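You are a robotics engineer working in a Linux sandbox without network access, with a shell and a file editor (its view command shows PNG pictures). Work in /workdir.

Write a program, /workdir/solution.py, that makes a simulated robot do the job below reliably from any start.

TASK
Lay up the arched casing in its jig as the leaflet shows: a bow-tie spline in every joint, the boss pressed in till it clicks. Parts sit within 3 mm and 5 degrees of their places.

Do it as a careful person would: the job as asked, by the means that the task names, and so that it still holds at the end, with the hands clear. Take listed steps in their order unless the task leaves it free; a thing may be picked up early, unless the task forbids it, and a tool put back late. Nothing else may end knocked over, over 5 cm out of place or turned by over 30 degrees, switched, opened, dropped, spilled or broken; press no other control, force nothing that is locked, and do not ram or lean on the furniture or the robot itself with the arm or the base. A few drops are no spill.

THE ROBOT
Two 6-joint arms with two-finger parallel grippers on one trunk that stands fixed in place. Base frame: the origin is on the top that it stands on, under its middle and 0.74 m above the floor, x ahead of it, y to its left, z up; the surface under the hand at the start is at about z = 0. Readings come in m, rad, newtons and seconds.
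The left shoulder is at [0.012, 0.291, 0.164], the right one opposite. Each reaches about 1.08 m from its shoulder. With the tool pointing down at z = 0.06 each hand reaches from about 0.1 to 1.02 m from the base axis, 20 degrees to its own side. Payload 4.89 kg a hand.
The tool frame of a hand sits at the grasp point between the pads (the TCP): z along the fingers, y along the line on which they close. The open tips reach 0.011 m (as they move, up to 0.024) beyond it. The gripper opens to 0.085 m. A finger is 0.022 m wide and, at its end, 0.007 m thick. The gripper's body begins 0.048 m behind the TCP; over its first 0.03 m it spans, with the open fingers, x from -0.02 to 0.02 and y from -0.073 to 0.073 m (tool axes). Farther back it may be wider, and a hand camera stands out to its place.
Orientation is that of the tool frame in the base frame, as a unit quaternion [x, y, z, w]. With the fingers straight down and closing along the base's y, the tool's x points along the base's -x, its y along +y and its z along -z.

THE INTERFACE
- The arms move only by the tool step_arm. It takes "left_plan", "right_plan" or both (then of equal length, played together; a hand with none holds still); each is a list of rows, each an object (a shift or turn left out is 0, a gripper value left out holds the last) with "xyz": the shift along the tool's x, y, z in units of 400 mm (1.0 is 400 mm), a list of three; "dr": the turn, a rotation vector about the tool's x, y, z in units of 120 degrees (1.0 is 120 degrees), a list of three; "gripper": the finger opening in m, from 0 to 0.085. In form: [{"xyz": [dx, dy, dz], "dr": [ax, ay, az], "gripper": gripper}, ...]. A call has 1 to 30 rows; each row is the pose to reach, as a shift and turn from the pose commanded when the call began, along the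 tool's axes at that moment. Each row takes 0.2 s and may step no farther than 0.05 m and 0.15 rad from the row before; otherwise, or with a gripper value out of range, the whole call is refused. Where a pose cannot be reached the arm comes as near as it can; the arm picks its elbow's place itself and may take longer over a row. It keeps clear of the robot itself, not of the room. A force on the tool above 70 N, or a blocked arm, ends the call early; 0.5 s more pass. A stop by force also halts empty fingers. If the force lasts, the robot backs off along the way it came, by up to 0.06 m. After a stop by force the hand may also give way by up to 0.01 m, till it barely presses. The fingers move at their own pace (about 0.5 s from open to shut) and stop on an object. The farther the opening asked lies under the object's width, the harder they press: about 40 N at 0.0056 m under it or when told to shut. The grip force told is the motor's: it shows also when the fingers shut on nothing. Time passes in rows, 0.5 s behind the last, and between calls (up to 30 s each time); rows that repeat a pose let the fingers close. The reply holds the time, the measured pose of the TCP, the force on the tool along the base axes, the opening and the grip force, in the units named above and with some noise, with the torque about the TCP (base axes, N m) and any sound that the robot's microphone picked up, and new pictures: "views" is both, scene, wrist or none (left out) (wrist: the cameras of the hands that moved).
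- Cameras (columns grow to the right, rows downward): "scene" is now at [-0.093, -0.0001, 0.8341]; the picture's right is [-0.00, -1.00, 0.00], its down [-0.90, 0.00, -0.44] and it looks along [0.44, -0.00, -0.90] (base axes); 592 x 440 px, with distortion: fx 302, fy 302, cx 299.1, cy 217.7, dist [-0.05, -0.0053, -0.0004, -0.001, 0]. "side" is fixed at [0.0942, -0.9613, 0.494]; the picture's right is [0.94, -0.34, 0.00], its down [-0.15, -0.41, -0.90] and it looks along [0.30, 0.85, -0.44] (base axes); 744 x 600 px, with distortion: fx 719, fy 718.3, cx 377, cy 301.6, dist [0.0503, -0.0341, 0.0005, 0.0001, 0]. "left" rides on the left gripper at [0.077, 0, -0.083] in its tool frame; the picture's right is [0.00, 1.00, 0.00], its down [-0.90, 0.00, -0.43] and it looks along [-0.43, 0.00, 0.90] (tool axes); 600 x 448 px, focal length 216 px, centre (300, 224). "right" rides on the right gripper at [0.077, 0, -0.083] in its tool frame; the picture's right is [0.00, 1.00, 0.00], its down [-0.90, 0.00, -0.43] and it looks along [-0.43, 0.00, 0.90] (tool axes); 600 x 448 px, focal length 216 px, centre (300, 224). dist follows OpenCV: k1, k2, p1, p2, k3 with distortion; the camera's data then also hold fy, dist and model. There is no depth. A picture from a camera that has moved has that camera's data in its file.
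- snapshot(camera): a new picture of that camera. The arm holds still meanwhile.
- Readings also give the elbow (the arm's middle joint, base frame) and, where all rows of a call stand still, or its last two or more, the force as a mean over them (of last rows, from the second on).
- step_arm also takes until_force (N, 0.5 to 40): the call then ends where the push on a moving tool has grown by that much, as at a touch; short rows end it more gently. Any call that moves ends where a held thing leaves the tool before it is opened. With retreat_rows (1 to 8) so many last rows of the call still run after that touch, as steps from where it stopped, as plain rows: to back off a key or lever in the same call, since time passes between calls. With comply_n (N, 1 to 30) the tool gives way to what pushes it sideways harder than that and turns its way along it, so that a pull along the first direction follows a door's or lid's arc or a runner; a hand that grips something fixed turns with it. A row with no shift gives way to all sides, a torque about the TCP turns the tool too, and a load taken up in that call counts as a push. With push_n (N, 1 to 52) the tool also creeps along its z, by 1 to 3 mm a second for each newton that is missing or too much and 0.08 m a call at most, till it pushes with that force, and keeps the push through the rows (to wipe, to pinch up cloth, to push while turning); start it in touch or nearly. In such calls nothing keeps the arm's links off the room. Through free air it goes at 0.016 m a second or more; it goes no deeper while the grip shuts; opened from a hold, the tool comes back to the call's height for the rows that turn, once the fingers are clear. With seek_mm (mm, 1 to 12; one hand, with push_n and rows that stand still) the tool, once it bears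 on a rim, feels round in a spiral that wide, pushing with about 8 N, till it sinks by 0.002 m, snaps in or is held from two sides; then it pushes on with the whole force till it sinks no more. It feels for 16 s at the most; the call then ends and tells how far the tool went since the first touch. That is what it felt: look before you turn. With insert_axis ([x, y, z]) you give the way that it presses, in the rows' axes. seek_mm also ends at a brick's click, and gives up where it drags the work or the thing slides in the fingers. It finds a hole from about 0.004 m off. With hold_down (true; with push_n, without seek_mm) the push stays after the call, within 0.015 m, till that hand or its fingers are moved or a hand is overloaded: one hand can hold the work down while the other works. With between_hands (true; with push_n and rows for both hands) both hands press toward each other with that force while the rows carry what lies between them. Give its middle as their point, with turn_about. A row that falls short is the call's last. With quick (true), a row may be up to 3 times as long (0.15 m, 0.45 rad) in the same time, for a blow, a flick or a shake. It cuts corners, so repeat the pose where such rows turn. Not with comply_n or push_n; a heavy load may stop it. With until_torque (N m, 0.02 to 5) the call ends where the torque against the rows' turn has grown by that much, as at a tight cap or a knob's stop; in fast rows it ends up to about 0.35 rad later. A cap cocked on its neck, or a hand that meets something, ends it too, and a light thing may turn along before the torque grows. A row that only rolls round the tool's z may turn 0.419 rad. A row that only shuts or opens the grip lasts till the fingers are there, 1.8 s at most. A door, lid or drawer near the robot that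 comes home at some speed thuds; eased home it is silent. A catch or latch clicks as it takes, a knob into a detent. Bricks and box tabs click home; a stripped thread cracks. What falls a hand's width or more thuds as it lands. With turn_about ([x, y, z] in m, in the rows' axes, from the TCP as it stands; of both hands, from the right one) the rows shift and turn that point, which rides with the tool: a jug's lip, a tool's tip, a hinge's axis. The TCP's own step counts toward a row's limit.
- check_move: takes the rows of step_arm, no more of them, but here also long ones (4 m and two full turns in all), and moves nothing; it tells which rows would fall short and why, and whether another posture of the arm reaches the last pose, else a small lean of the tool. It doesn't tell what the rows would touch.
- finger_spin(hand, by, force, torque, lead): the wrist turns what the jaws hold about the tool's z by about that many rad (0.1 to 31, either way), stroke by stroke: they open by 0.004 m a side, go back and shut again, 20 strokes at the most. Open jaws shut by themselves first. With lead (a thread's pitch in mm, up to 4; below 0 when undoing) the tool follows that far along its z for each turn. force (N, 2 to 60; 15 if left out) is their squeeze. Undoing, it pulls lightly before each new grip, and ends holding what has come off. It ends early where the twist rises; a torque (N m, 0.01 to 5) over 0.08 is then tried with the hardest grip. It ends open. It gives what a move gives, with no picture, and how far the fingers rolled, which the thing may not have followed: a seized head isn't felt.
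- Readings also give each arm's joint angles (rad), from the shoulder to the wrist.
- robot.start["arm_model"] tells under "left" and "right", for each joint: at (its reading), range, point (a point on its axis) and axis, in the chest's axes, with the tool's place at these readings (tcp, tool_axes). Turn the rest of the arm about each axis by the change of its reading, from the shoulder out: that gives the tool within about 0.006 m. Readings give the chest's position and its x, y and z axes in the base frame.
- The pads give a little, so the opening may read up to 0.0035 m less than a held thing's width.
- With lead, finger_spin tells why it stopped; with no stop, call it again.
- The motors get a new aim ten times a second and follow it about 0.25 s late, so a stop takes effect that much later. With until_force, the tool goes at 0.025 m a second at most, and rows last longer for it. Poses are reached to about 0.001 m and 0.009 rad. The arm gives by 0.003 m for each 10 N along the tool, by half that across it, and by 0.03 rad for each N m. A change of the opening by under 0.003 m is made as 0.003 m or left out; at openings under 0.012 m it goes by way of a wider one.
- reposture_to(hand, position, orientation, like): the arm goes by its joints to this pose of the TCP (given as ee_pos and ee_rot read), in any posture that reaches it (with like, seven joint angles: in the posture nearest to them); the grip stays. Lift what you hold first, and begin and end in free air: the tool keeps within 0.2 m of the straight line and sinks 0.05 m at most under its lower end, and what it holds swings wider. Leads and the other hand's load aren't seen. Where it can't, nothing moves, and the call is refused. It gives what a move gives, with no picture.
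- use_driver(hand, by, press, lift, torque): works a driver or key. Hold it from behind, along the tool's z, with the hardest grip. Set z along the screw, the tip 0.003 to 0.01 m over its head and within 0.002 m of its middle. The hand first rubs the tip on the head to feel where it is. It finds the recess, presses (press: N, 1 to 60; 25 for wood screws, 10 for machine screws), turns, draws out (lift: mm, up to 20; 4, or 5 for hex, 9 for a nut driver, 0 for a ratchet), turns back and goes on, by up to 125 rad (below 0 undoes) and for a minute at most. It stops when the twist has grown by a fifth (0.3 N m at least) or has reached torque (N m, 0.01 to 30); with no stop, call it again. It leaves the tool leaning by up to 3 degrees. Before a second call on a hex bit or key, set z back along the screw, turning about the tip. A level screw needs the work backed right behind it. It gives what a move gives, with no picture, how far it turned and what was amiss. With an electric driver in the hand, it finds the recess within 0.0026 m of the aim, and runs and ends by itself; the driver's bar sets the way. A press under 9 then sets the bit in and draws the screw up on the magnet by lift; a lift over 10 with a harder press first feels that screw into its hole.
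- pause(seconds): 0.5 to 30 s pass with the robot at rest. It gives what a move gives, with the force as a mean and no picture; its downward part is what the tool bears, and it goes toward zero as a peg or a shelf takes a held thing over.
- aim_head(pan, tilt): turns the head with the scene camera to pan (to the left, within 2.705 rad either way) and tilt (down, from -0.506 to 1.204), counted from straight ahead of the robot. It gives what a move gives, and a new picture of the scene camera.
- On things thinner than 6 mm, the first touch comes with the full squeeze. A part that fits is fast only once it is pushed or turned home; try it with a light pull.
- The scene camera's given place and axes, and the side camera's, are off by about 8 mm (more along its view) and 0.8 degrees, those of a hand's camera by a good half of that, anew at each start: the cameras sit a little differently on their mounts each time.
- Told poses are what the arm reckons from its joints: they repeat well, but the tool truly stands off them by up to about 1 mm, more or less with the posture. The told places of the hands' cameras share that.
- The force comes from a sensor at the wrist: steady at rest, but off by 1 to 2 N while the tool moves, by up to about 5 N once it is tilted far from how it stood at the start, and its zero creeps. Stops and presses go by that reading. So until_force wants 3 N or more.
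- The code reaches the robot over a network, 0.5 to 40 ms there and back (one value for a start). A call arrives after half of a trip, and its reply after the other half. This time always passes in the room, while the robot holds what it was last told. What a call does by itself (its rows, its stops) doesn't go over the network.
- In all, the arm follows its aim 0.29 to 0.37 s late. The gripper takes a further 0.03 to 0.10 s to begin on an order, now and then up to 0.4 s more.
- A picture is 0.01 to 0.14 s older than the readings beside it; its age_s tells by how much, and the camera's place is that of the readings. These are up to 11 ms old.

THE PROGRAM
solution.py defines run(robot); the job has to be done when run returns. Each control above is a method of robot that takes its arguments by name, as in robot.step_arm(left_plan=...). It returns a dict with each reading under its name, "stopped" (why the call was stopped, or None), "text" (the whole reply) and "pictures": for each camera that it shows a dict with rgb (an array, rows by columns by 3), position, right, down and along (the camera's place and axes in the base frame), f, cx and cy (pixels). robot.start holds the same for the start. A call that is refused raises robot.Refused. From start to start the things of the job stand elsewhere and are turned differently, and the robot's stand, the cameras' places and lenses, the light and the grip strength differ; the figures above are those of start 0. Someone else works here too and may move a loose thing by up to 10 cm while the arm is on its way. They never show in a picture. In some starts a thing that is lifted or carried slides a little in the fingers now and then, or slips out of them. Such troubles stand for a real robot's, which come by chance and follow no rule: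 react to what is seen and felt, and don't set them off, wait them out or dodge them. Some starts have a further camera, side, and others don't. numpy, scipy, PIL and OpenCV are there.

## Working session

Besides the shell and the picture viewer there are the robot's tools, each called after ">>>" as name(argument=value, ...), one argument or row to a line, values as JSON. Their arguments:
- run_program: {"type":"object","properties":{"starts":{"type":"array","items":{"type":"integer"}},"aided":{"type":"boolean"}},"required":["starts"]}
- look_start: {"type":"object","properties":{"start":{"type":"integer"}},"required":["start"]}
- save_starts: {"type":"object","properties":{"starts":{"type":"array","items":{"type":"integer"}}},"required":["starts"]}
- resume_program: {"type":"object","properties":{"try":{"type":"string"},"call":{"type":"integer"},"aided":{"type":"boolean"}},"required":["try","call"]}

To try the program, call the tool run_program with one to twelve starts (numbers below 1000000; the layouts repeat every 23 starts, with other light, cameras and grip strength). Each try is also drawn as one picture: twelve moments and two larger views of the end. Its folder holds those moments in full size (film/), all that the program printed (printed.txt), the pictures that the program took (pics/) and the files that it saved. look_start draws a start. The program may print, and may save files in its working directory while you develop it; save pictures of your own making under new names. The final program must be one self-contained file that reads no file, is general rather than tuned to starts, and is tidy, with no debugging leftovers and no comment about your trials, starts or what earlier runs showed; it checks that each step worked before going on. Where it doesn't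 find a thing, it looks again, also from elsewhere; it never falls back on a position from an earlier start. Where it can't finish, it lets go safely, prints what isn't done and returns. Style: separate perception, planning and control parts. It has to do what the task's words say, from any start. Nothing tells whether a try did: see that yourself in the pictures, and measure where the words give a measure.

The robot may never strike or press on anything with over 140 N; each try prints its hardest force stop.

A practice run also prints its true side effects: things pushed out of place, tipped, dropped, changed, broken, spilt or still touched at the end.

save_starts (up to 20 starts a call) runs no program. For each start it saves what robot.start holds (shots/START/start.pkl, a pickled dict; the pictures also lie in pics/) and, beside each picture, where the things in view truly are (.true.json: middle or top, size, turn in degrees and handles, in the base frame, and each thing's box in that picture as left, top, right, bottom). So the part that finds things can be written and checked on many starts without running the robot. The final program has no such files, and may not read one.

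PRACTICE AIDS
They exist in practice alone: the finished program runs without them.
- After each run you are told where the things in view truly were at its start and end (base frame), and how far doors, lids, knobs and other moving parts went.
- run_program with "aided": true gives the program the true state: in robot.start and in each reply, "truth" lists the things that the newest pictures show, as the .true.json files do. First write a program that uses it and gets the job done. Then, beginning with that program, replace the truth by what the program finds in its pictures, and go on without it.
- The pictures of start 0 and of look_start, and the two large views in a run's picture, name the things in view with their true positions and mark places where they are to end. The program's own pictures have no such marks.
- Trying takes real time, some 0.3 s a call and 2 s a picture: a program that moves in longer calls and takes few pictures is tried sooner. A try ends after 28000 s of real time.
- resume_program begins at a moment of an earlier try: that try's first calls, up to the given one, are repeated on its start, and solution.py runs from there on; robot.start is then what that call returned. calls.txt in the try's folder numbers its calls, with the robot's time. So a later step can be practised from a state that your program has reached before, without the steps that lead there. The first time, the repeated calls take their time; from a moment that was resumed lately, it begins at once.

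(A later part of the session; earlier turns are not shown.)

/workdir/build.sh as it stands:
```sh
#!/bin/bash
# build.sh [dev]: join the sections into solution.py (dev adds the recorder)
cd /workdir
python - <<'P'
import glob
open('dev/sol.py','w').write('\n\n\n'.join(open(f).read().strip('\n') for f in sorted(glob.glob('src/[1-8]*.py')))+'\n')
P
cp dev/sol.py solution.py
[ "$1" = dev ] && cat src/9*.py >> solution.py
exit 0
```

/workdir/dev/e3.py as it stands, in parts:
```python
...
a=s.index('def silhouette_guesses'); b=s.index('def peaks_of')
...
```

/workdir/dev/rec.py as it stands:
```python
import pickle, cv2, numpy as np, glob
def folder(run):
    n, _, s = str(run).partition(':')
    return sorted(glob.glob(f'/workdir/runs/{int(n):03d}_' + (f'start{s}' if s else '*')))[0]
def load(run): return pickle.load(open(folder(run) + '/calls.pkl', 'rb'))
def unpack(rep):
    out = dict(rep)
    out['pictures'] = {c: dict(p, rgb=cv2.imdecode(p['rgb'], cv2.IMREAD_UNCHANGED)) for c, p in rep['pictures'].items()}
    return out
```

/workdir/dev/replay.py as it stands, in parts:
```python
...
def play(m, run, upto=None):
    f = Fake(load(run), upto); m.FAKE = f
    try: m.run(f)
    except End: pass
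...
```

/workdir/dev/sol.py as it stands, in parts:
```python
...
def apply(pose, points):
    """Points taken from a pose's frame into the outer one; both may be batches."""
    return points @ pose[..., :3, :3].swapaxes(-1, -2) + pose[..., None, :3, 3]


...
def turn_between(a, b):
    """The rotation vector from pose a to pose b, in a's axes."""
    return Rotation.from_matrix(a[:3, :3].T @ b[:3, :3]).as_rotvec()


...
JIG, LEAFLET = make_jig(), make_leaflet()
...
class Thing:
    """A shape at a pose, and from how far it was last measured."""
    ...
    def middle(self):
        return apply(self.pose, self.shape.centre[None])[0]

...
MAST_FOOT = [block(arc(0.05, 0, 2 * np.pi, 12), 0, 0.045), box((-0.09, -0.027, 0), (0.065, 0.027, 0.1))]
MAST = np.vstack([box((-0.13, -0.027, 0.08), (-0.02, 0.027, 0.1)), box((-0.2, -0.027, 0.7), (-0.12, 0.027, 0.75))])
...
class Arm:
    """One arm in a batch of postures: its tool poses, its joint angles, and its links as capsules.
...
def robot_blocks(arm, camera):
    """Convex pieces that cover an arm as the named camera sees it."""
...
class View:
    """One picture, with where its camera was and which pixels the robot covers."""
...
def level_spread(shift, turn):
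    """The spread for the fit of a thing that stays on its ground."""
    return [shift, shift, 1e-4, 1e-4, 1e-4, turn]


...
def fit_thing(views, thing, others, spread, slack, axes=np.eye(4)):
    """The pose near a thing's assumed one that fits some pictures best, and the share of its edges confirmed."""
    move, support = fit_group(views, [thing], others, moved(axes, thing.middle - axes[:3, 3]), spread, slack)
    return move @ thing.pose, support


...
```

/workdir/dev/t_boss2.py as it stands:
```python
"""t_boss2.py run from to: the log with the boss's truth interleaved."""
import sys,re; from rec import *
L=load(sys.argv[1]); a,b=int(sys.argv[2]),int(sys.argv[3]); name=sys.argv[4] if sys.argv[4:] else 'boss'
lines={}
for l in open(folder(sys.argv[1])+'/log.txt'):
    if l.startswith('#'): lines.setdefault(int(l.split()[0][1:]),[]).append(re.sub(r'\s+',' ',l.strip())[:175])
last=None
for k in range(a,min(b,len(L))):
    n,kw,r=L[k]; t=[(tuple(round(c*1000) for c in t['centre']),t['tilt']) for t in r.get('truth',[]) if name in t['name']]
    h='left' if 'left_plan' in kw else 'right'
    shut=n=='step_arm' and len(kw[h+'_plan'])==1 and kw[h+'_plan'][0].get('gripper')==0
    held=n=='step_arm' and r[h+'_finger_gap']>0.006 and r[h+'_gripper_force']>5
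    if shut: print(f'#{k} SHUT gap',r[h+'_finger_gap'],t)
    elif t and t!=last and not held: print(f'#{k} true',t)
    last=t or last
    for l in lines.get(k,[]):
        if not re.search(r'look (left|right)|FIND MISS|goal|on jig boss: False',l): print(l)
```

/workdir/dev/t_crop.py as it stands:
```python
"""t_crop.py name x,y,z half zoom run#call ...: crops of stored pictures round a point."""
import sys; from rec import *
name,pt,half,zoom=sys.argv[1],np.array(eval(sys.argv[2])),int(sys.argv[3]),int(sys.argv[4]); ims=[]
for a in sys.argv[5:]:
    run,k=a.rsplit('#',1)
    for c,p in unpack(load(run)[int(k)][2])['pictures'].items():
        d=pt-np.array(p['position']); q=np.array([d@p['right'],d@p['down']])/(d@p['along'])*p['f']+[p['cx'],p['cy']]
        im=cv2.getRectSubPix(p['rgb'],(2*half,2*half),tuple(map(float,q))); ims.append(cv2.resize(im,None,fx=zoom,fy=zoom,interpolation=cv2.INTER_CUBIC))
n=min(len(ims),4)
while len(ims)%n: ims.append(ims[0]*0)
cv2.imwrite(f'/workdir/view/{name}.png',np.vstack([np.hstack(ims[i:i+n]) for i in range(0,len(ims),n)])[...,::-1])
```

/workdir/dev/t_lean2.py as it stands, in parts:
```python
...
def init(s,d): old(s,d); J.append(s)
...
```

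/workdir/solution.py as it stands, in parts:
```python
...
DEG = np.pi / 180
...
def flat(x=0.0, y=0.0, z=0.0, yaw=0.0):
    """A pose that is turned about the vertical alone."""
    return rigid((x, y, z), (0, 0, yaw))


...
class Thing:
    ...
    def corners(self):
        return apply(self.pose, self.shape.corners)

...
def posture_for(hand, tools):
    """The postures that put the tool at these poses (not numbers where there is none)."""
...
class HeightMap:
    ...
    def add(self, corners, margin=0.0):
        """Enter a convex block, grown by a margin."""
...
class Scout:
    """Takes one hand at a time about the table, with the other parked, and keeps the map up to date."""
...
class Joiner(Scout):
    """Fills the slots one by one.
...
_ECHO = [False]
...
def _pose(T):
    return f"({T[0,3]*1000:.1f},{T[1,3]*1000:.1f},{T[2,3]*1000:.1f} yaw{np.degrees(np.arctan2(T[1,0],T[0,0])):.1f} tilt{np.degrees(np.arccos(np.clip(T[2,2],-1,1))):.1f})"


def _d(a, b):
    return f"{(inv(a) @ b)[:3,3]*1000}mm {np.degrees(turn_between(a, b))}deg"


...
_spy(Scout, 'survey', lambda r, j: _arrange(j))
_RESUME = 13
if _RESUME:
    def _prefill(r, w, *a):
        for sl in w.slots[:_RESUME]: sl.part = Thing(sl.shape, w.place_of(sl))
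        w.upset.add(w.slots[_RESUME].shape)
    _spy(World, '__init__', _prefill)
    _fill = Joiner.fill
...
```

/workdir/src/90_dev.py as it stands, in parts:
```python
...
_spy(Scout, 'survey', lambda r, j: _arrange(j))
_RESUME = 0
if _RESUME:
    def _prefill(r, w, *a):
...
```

```bash
cd /workdir/dev; cut -c1-170 ../runs/028_start33/log.txt | head -60; python - <<'P'
from rec import *
L=load('28:33')
print([k for k in range(60,110) if L[k][2]['pictures']])
P
```

```text
#16 calibrate n5 [ 1. -0.  5.]mm [-0.  -0.6  0.1]deg jig (256.3,69.6,0.0 yaw-90.1 tilt0.0) support 0.64
#30 calibrate n5 [ 1.2  3.2 -2.6]mm [ 0.2  0.7 -0.4]deg jig (256.7,69.6,0.0 yaw-90.4 tilt0.0) support 0.62
#30 calibrate n1 [ -2.8  -0.  -10.9]mm [-0.8 -0.7  0.5]deg jig (256.7,69.6,0.0 yaw-90.4 tilt0.0) support 0.58
#34   look right 0 known, lacking ['boss'] strays 0
#37   look right 0 known, lacking ['boss'] strays 0
#40   look right 0 known, lacking ['boss'] strays 0
#43   look right 0 known, lacking ['boss'] strays 0
#48   look left 0 known, lacking ['boss'] strays 0
#51   look left 0 known, lacking ['boss'] strays 1
#55   look right 0 known, lacking ['boss'] strays 0
#60   look right 0 known, lacking ['boss'] strays 0
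#63   look right 0 known, lacking ['boss'] strays 0
#67   look right 0 known, lacking ['boss'] strays 0
#72   look right 0 known, lacking ['boss'] strays 0
#75   look right 0 known, lacking ['boss'] strays 0
#79   look right 0 known, lacking ['boss'] strays 1
#81   look right 0 known, lacking ['boss'] strays 1
#81 == boss t=1209.7
#81 FIND MISSING ['boss'] None
#89   look right 0 known, lacking ['boss'] strays 0
#92   look right 1 known, lacking [] strays 0
#94   look right 1 known, lacking [] strays 0
#94 SETBACK no boss can be reached
#96   look right 1 known, lacking [] strays 0
#96 SETBACK no boss can be reached
#98   look right 1 known, lacking [] strays 0
#98 SETBACK no boss can be reached
#100   look right 1 known, lacking [] strays 0
#100 SETBACK no boss can be reached
#104   look right 1 known, lacking [] strays 0
#104 SETBACK no boss can be reached
#108   look right 1 known, lacking [] strays 0
#108 SETBACK no boss can be reached
#112   look right 1 known, lacking [] strays 0
#112 SETBACK no boss can be reached
#116   look right 1 known, lacking [] strays 0
#116 SETBACK no boss can be reached
#118   look right 1 known, lacking [] strays 0
#118 SETBACK no boss can be reached
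#120   look right 1 known, lacking [] strays 0
#120 SETBACK no boss can be reached
#122   look right 1 known, lacking [] strays 0
#122 SETBACK no boss can be reached
#124   look right 1 known, lacking [] strays 0
#124 SETBACK no boss can be reached
#126   look right 1 known, lacking [] strays 0
#126 SETBACK no boss can be reached
#128   look right 1 known, lacking [] strays 0
#128 SETBACK no boss can be reached
#132   look right 1 known, lacking [] strays 0
#132 SETBACK no boss can be reached
#136   look right 1 known, lacking [] strays 0
#136 SETBACK no boss can be reached
#138   look right 1 known, lacking [] strays 0
#138 SETBACK no boss can be reached
#140   look right 1 known, lacking [] strays 0
#140 SETBACK no boss can be reached
#142   look right 1 known, lacking [] strays 0
#142 SETBACK no boss can be reached
#144   look right 1 known, lacking [] strays 0
[60, 63, 67, 72, 75, 79, 81, 85, 89, 92, 94, 96, 98, 100, 104, 108]
```

```bash
cd /workdir/dev; cat > t_chan.py <<'P'
from replay import *
import sys
run,upto=sys.argv[1],int(sys.argv[2])
src=open(folder(run)+'/solution.py').read()
m=types.ModuleType('sol'); sys.modules['sol']=m; exec(compile(src,'s','exec'),m.__dict__); m._ECHO[0]=True; m._say=lambda *a:None
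J=[]; init=m.Joiner.__init__
def i2(s,d): J.append(s); init(s,d)
m.Joiner.__init__=i2
play(m,run,upto); W=J[0].world
print('leaflet',m._pose(W.leaflet.pose),'foot',W.leaflet.corners[[0,3]].round(4),'jig',m._pose(W.jig.pose))
for p in W.loose: print(p.shape.name,m._pose(p.pose),p.middle*1000,p.propped)
pickle.dump(dict(table=W.table,jig=W.jig.pose,leaf=W.leaflet.pose,loose=[(p.shape.name,p.pose) for p in W.loose],bare=W.bare,strays=W.strays),open('/tmp/w.pkl','wb'))
P
python t_chan.py 28:33 99; python t_crop.py a 0.498,0.034,0.011 50 3 28:33#92 28:33#94 28:33#96 28:33#100
```

```text
replay ends at 100
leaflet (503.2,37.3,0.0 yaw-89.5 tilt0.0) foot [[ 0.5  0.2  0. ]
 [ 0.5 -0.2  0. ]] jig (256.7,69.6,0.0 yaw-90.4 tilt0.0)
boss (504.4,39.5,4.7 yaw-51.0 tilt46.0) [498.9  35.1  11.5] False
```

View /workdir/view/a.png

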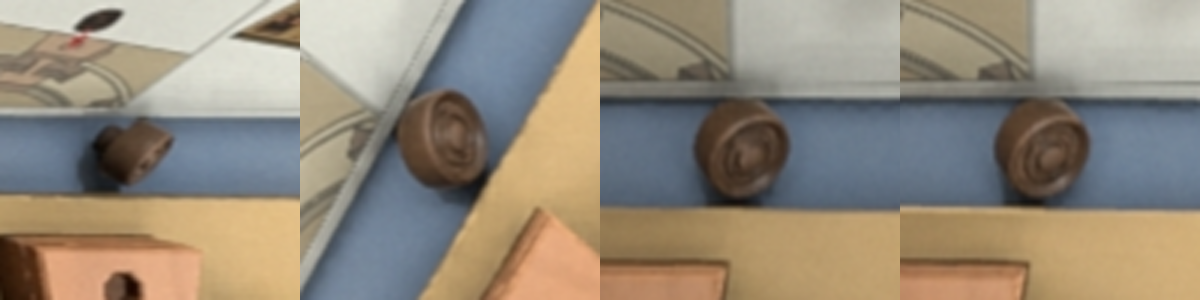

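```bash
cd /workdir/dev; cat > t_leaf.py <<'P'
from replay import *
import sys
out={}
for run in sys.argv[2:]:
    src=open(folder(run)+'/solution.py').read()
    m=types.ModuleType('sol'); sys.modules['sol']=m; exec(compile(src,'s','exec'),m.__dict__); m._ECHO[0]=True; m._say=lambda *a:None
    J=[]; shots=[]
    cal=m.Scout._calibrate_hand
    def c2(s,h):
        r=cal(s,h); shots.extend((h,x) for x in r); return r
    m.Scout._calibrate_hand=c2
    def st(s,n): J.append(s); raise End
    m.Scout._search_table=st
    play(m,run); W=J[0].world; L=load(run)
    t=next(t for r in L for t in r[2].get('truth',[]) if 'leaflet' in t['name'])
    T=m.flat(*t['centre'][:2],0,t['yaw']*m.DEG)@m.flat(0,-0.0965)
    print(run,m._d(T,W.leaflet.pose),flush=True)
    out[run]=dict(T=T,est=W.leaflet.pose,jig=W.jig.pose,mounts=J[0].mounts,shots=[(h,p,[(a.hand,m.posture_for(a.hand,a.tools[0]),a.gap) for a in arms]) for h,(p,arms) in shots])
pickle.dump(out,open(sys.argv[1],'wb'))
P
python t_leaf.py /tmp/l1.pkl 26:{20,21,22,23,24,25,26,27,28,33,34,37} > /tmp/p1.txt 2>&1 & python t_leaf.py /tmp/l2.pkl 25:{6,7,8,9,12,13,14,15,16,17,18,19} > /tmp/p2.txt 2>&1; wait; cat /tmp/p1.txt /tmp/p2.txt
```

```text
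26:20 [ 0.3 -0.7  0. ]mm [0. 0. 0.]deg
26:21 [1.  1.4 0. ]mm [ 0.  0. -0.]deg
26:22 [3.1 1.  0. ]mm [0.  0.  0.5]deg
26:23 [ 0.2 -1.2  0. ]mm [ 0.  0. -1.]deg
26:24 [ 1.9 -0.6  0. ]mm [0.  0.  0.5]deg
26:25 [1.5 3.3 0. ]mm [0.  0.  0.5]deg
26:26 [1.3 0.4 0. ]mm [0. 0. 1.]deg
26:27 [4.1 4.1 0. ]mm [0. 0. 0.]deg
26:28 [-1.8 -0.6  0. ]mm [ 0.   0.  -0.5]deg
26:33 [0.6 4.1 0. ]mm [ 0.   0.  -0.5]deg
26:34 [-1.2 -0.1  0. ]mm [ 0.   0.  -1.5]deg
26:37 [2.5 0.6 0. ]mm [0.  0.  1.5]deg
25:6 [-0.2  2.   0. ]mm [0.  0.  1.5]deg
25:7 [2.2 2.1 0. ]mm [0.  0.  0.5]deg
25:8 [-1.7 -1.4  0. ]mm [ 0.  0. -1.]deg
25:9 [3.4 1.  0. ]mm [0.  0.  2.5]deg
25:12 [-1.5 -3.8  0. ]mm [ 0.  0. -1.]deg
25:13 [ 0.3 -0.2  0. ]mm [0. 0. 0.]deg
25:14 [0.8 1.2 0. ]mm [0. 0. 2.]deg
25:15 [ 2.1 -2.5  0. ]mm [0.  0.  1.5]deg
25:16 [-0.3  4.2  0. ]mm [0. 0. 1.]deg
25:17 [-2.8  0.7  0. ]mm [ 0.   0.  -1.5]deg
25:18 [-1.4 -2.9  0. ]mm [0. 0. 0.]deg
25:19 [-0.7  3.7  0. ]mm [ 0.  0. -1.]deg
```

```bash
cd /workdir/dev; cat > t_leaf2.py <<'P'
from sol import *
import pickle,sys,time
np.set_printoptions(precision=1,suppress=True)
D={**pickle.load(open('/tmp/l1.pkl','rb')),**pickle.load(open('/tmp/l2.pkl','rb'))}
def d(a,b): return f"{((inv(a)@b)[:2,3]*1000)} {np.degrees(turn_between(a,b))[2]:5.1f}"
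for run,o in list(D.items())[int(sys.argv[1])::2]:
    views=[]
    for h,p,arms in o['shots']:
        arms=[Arm(*a) for a in arms]
        views.append(View(p,o['mounts'][h],[c for a in arms for c in robot_blocks(a,h)]+MAST_FOOT+[MAST]))
    out=[]
    for est in (o['est'],o['est']@flat(0,-0.008),):
        L=Thing(LEAFLET,est); t0=time.time()
        sees=[v for v in views if apply(inv(v.pose),L.middle[None])[0,2]>0.1]
        pose,s=fit_thing(sees,L,[Thing(JIG,o['jig'])],level_spread(0.005,0.03),0.015)
        out.append(f"{d(o['T'],pose)} s{s:.2f}")
    print(run,len(sees),d(o['T'],o['est']),'->',' | '.join(out),f"{time.time()-t0:.1f}s")
P
python t_leaf2.py 0 > /tmp/p1.txt 2>&1 & python t_leaf2.py 1 > /tmp/p2.txt 2>&1; wait; cat /tmp/p1.txt /tmp/p2.txt
```

```text
26:20 4 [ 0.3 -0.7]   0.0 -> [-7.  6.]  -0.6 s0.58 | [-7.1  6. ]  -0.6 s0.58 0.0s
26:22 4 [3.1 1. ]   0.5 -> [-7.   6.2]  -1.0 s0.61 | [-7.1  6. ]  -1.0 s0.61 0.0s
26:24 4 [ 1.9 -0.6]   0.5 -> [6.8 5.9]   0.6 s0.70 | [6.8 5.9]   0.6 s0.71 0.0s
26:26 5 [1.3 0.4]   1.0 -> [-7.   5.1]  -0.1 s0.65 | [-6.9  5. ]  -0.1 s0.66 0.0s
26:28 4 [-1.8 -0.6]  -0.5 -> [-0.9  6.3]   0.4 s0.70 | [2.9 5.7]   0.4 s0.65 0.0s
26:34 4 [-1.2 -0.1]  -1.5 -> [5.1 3.7]  -0.2 s0.77 | [ 2.6 -2.8]   2.7 s0.59 0.0s
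25:6 4 [-0.2  2. ]   1.5 -> [-7.1  6.5]  -0.3 s0.73 | [-7.   6.5]  -0.3 s0.73 0.0s
25:8 5 [-1.7 -1.4]  -1.0 -> [-6.5  4.1]  -0.1 s0.58 | [-8.7 -8.1]  -3.9 s0.49 0.0s
25:12 5 [-1.5 -3.8]  -1.0 -> [-6.4 -6.5]  -3.4 s0.61 | [-8.2 -9.6]  -3.6 s0.62 0.0s
25:14 5 [0.8 1.2]   2.0 -> [-6.   4.1]   0.8 s0.59 | [-6.   4.1]   0.8 s0.59 0.0s
25:16 5 [-0.3  4.2]   1.0 -> [-7.4  5.5]  -0.4 s0.63 | [-6.1  4.2]   0.0 s0.59 0.0s
25:18 5 [-1.4 -2.9]   0.0 -> [2.8 4.3]   0.7 s0.68 | [2.3 4.2]   0.7 s0.69 0.0s
26:21 4 [1.  1.4]  -0.0 -> [5.  3.8]   0.4 s0.65 | [-7.  -6.3]  -3.5 s0.56 0.0s
26:23 4 [ 0.2 -1.2]  -1.0 -> [6.4 5.8]   0.7 s0.68 | [-4.7  6.5]   0.9 s0.63 0.0s
26:25 5 [1.5 3.3]   0.5 -> [-3.6  5. ]   0.7 s0.58 | [-3.6  5. ]   0.7 s0.58 0.0s
26:27 4 [4.1 4.1]   0.0 -> [-4.5  5.3]   0.3 s0.66 | [-4.4  5.1]   0.4 s0.66 0.0s
26:33 4 [0.6 4.1]  -0.5 -> [-5.1  5.7]   0.2 s0.57 | [-5.1  5.6]   0.1 s0.57 0.0s
26:37 5 [2.5 0.6]   1.5 -> [-4.9  3.2]   0.5 s0.74 | [-4.9  3.2]   0.5 s0.74 0.0s
25:7 5 [2.2 2.1]   0.5 -> [-5.3  4.2]   0.2 s0.65 | [-5.3  4.2]   0.2 s0.65 0.0s
25:9 5 [3.4 1. ]   2.5 -> [-6.2  6.2]   0.2 s0.63 | [ 4.6 -2.3]   3.7 s0.61 0.0s
25:13 5 [ 0.3 -0.2]   0.0 -> [5.4 5.2]   0.6 s0.63 | [5.4 5.2]   0.6 s0.64 0.0s
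25:15 5 [ 2.1 -2.5]   1.5 -> [-7.3  4.2]  -0.3 s0.75 | [-7.4  4.2]  -0.3 s0.75 0.0s
25:17 5 [-2.8  0.7]  -1.5 -> [-6.   4.5]  -0.1 s0.68 | [-6.   4.5]  -0.1 s0.68 0.0s
25:19 5 [-0.7  3.7]  -1.0 -> [-6.9  4. ]  -0.9 s0.61 | [-6.8  4. ]  -0.9 s0.61 0.0s
```

```bash
cd /workdir; ./build.sh dev; python - <<'P'
s=open('solution.py').read()
s=s.replace("_RESUME = 0\n","_RESUME = 13\n").replace("        w.upset.add(w.slots[_RESUME].shape)\n","        w.upset.add(w.slots[_RESUME].shape); w.leaflet = Thing(LEAFLET, flat(0.5166, 0.0364, 0, -90.5 * DEG))\n")
open('solution.py','w').write(s)
P
```

```text
(no output)
```

>>> resume_program(
  try="026_start33",
  call=524,
  aided=true,
)

```text
start 33: the program ran to its end; ended at 1166 s after 93 calls; force stops 0; side effects: none; picture: runs/029_start33/film.png
truly, at the start (base frame, m): tapered keystone middle [0.017, -0.151, 0.015], turned -64.0 degrees; reeded impost block middle [0.463, -0.252, 0.011], turned -24.0 degrees; reeded impost block middle [0.141, -0.289, 0.011], turned -112.0 degrees; curved casing segment middle [0.259, 0.4, 0.011], turned 15.0 degrees; curved casing segment middle [0.367, 0.571, 0.011], turned 0.0 degrees; curved casing segment middle [0.585, 0.325, 0.011], turned 171.0 degrees; curved casing segment middle [0.51, 0.43, 0.011], turned -13.0 degrees; bow-tie spline middle [0.367, -0.324, 0.012], turned -82.0 degrees; bow-tie spline middle [0.376, -0.191, 0.012], turned -61.0 degrees; bow-tie spline middle [0.229, -0.216, 0.012], turned -55.0 degrees; bow-tie spline middle [0.124, -0.117, 0.012], turned -6.0 degrees; bow-tie spline middle [0.245, -0.363, 0.012], turned -159.0 degrees; bow-tie spline middle [0.196, -0.431, 0.012], turned -156.0 degrees; round walnut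 boss middle [0.271, -0.425, 0.01], turned 39.0 degrees; leaflet middle [0.609, 0.037, 0.133], turned -90.0 degrees
truly, at the end (base frame, m): tapered keystone middle [0.422, 0.07, 0.033], turned -90.0 degrees; reeded impost block middle [0.231, -0.084, 0.029], turned -90.0 degrees; reeded impost block middle [0.233, 0.224, 0.029], turned -90.0 degrees; curved casing segment middle [0.309, 0.211, 0.029], turned -20.0 degrees; curved casing segment middle [0.387, -0.004, 0.029], turned -119.0 degrees; curved casing segment middle [0.387, 0.143, 0.029], turned -61.0 degrees; curved casing segment middle [0.307, -0.071, 0.029], turned -160.0 degrees; bow-tie spline middle [0.257, 0.224, 0.042], turned -90.0 degrees; bow-tie spline middle [0.255, -0.084, 0.042], turned 90.0 degrees; bow-tie spline middle [0.356, -0.047, 0.042], turned 130.0 degrees; bow-tie spline middle [0.408, 0.045, 0.042], turned -10.0 degrees; bow-tie spline middle [0.357, 0.187, 0.042], turned -130.0 degrees; bow-tie spline middle [0.408, 0.094, 0.042], turned 9.0 degrees; round walnut boss middle [0.445, 0.07, 0.05], turned -66.0 degrees
The casing is laid up, and the boss is home.
93 calls 214 s real 43 s cpu
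```

```bash
cd /workdir/dev; python t_boss2.py 29:33 80 300 | cut -c1-170 | grep -v "TOUCH" | head -40
```

```text
#80 true [((444, 69, 51), 0)]
#82 true [((446, 70, 50), 0)]
#82 step_arm {'push_n': 35} ['heard: snap'] [0.4459, 0.0692, 0.0833] [-5.9, -4.1, 34.9] 0.0
#83 true [((445, 70, 50), 0)]
#83 pressed 0.6
#85 inspect keystone [-0.4 0.1 -0.2]mm [-0. -0. 0.4]deg True
#85 inspect upper right segment [ 0.1 -0.3 0.1]mm [ 0.1 -0.3 -0. ]deg True
#85 inspect upper left segment [-0.1 0.1 -0.2]mm [ 0. -0.3 0.2]deg True
#85 inspect top right spline [-0.3 -0.2 0. ]mm [ 0.1 -0.1 -0.2]deg True
#85 inspect middle left spline [-1.2 -0.1 4.8]mm [16. -0.1 -0.3]deg False
#85 inspect top left spline [1.3 0.2 0.1]mm [-0. 0.1 -0.1]deg True
#85 inspect boss [0.2 0.5 0.1]mm [-0. 0.1 -0. ]deg True
#87 inspect right impost [ 1. -0.2 -0.2]mm [-0.1 0.1 0.3]deg True
#87 inspect lower right segment [ 0.4 -0.1 -0. ]mm [-0.2 0.1 0.4]deg True
#87 inspect bottom right spline [0.4 0. 0. ]mm [ 0. 0.1 -0.6]deg True
#87 inspect middle right spline [-0.7 -1.1 9.8]mm [ 0. 0. -0.3]deg False
#89 inspect left impost [ 0.4 -0. -0.3]mm [0. 0. 0.2]deg True
#89 inspect lower left segment [-0.2 -0.2 -0.1]mm [-0.1 -0.3 0.2]deg True
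#89 inspect bottom left spline [-0.1 -0.6 0. ]mm [ 0.1 -0. -0.1]deg True
#89 inspect middle left spline [-0. -0. 0.]mm [-0. -0. 0.3]deg True
#91 inspect middle right spline [-0.1 -0.4 0.1]mm [0. 0. 0.]deg True
```

```bash
cd /workdir/dev; python t_boss2.py 29:33 28 80 | cut -c1-170 | grep -v "TOUCH" | head -30; cd ..; ./build.sh; python -m pyflakes solution.py 2>&1 | head; awk 'length>120' solution.py; grep -n -i "debug\|trial\|start [0-9]\|truth\|open(" solution.py; wc -l solution.py; cp -r src dev/src_v18
```

```text
#28 true [((498, 34, 11), 46)]
#30 calibrate n5 [ 1.1 3.1 -2.7]mm [ 0.2 0.7 -0.4]deg jig (256.6,69.5,0.0 yaw-90.4 tilt0.0) support 0.62
#30 calibrate n1 [ -2.2 0.9 -11.5]mm [-0.7 -0.7 0.6]deg jig (256.6,69.5,0.0 yaw-90.4 tilt0.0) support 0.59
#30 == boss t=1052.7
#30 SHIFT boss (503.5,37.7,4.7 yaw-50.0 tilt46.0) right w0.029375648733806735 cost 39.1 lean 0 -> (468.5,-212.3,4.7 yaw-50.0 tilt46.0)
#36 SHUT gap 0.0276 [((498, 36, 12), 50)]
#37 set down at (468.5,-212.3,4.7 yaw-50.0 tilt46.0)
#42 true [((463, -214, 11), 47)]
#44 SHIFT boss (469.0,-211.1,4.7 yaw-55.9 tilt46.0) right w0.027 cost 3.1 lean 20 -> (433.1,-216.9,0.0 yaw-25.9 tilt0.0)
#51 SHUT gap 0.0276 [((462, -213, 12), 46)]
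#52 set down at (433.1,-216.9,0.0 yaw-25.9 tilt0.0)
#59 SEAT boss (432.4,-216.7,0.0 yaw-26.1 tilt0.0) right w0.027 cost 0.0 lean 0 -> (445.1,68.2,43.0 yaw-90.4 tilt0.0)
#66 SHUT gap 0.0279 [((433, -217, 10), 0)]
#69 true [((444, 68, 114), 0)]
#70 hold [0.4 0.2 0.2]mm [ 0. -0. -0.]deg
#74 insert True [-0.6 0. -2.2]mm [-0. -0. -0.1]deg
#77 SHUT gap 0.0 [((444, 69, 51), 0)]
python3.13: No module named pyflakes
2205 solution.py
```

```bash
cd /workdir; python - <<'P'
import ast,re,collections
src=open('solution.py').read(); t=ast.parse(src)
uses=collections.Counter()
for n in ast.walk(t):
    if isinstance(n,ast.Name) and isinstance(n.ctx,ast.Load): uses[n.id]+=1
    if isinstance(n,ast.Attribute) and isinstance(n.ctx,ast.Load): uses[n.attr]+=1
defs=set()
for n in ast.walk(t):
    if isinstance(n,(ast.FunctionDef,ast.ClassDef)): defs.add(n.name)
    if isinstance(n,ast.Name) and isinstance(n.ctx,ast.Store): defs.add(n.id)
    if isinstance(n,ast.Attribute) and isinstance(n.ctx,ast.Store): defs.add(n.attr)
    if isinstance(n,ast.arg): defs.add(n.arg)
    if isinstance(n,ast.alias): defs.add((n.asname or n.name).split('.')[0])
print([d for d in defs if not uses[d]])
P
grep -c "_SABOTAGE\|_spy" solution.py; grep -n "#" solution.py | grep -v "# ===\|# ----" | cut -c1-150; md5sum solution.py
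```

```text
['_', 'run']
0
22:# Models: geometry, the things of the job, the robot
129:# A way to hold a part: the point between the pads, the direction in which they close, the width, how awkward it is.
199:# Sizes of the jig and the parts. The jig's origin is the centre of the arch, and its y points to the keystone.
393:# An arm's posture is given by six numbers that stay well-behaved when they are interpolated: the shoulder's
394:# pan, the TCP's reach along the arm's plane, the TCP's height, the wrist's pitch, its yaw, and the tool's roll.
395:# The left arm is the mirror image of the right one.
502:# Perception: pictures, edge fits, the search for things, and the map of the table
579:# Points on a shape, the pixels at which their edges were found, the edges' normals there, and how clear they are.
607:    # Blur acts on linear light, so an edge is placed in that; how clear it is shows better in compressed tones.
725:        # The silhouette of a tall thing changes with its place, so it is drawn once more where it was found.
1100:        # An edge fit reaches only a few degrees far, so the best few are shaken and fitted again.
1206:# Planning: free space, paths, viewpoints, and ways to pick a part up and put it down
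1310:        # Furniture may overhang the table behind the leaflet, so the arms keep out of there.
1366:            # Close to either end the hand may be among the things; in between it keeps well away from them.
1483:            # A round side is squeezed out of the fingers unless the tips reach past its widest line.
1528:# A way to move a part: the tool's pose in the part's frame, where the part goes, and the fingers' openings
1529:# on it and before that. The kind is "seat" (into its slot), "shift" (to a free spot) or "drag" (fingers shut).
1632:# Control: turning poses into the robot's rows
1718:# The job
2007:        # A fallen part is known less exactly, and any firm hold will do to bring it into the open.
2106:            # A segment is a wedge: brought in from outside the arch, it clears its neighbours and lines them up.
2201:        except Exception as reason:  # whatever ends the job early, the hands still have to let go and withdraw
ec404cd404812cb10830316250c710b9  solution.py
```

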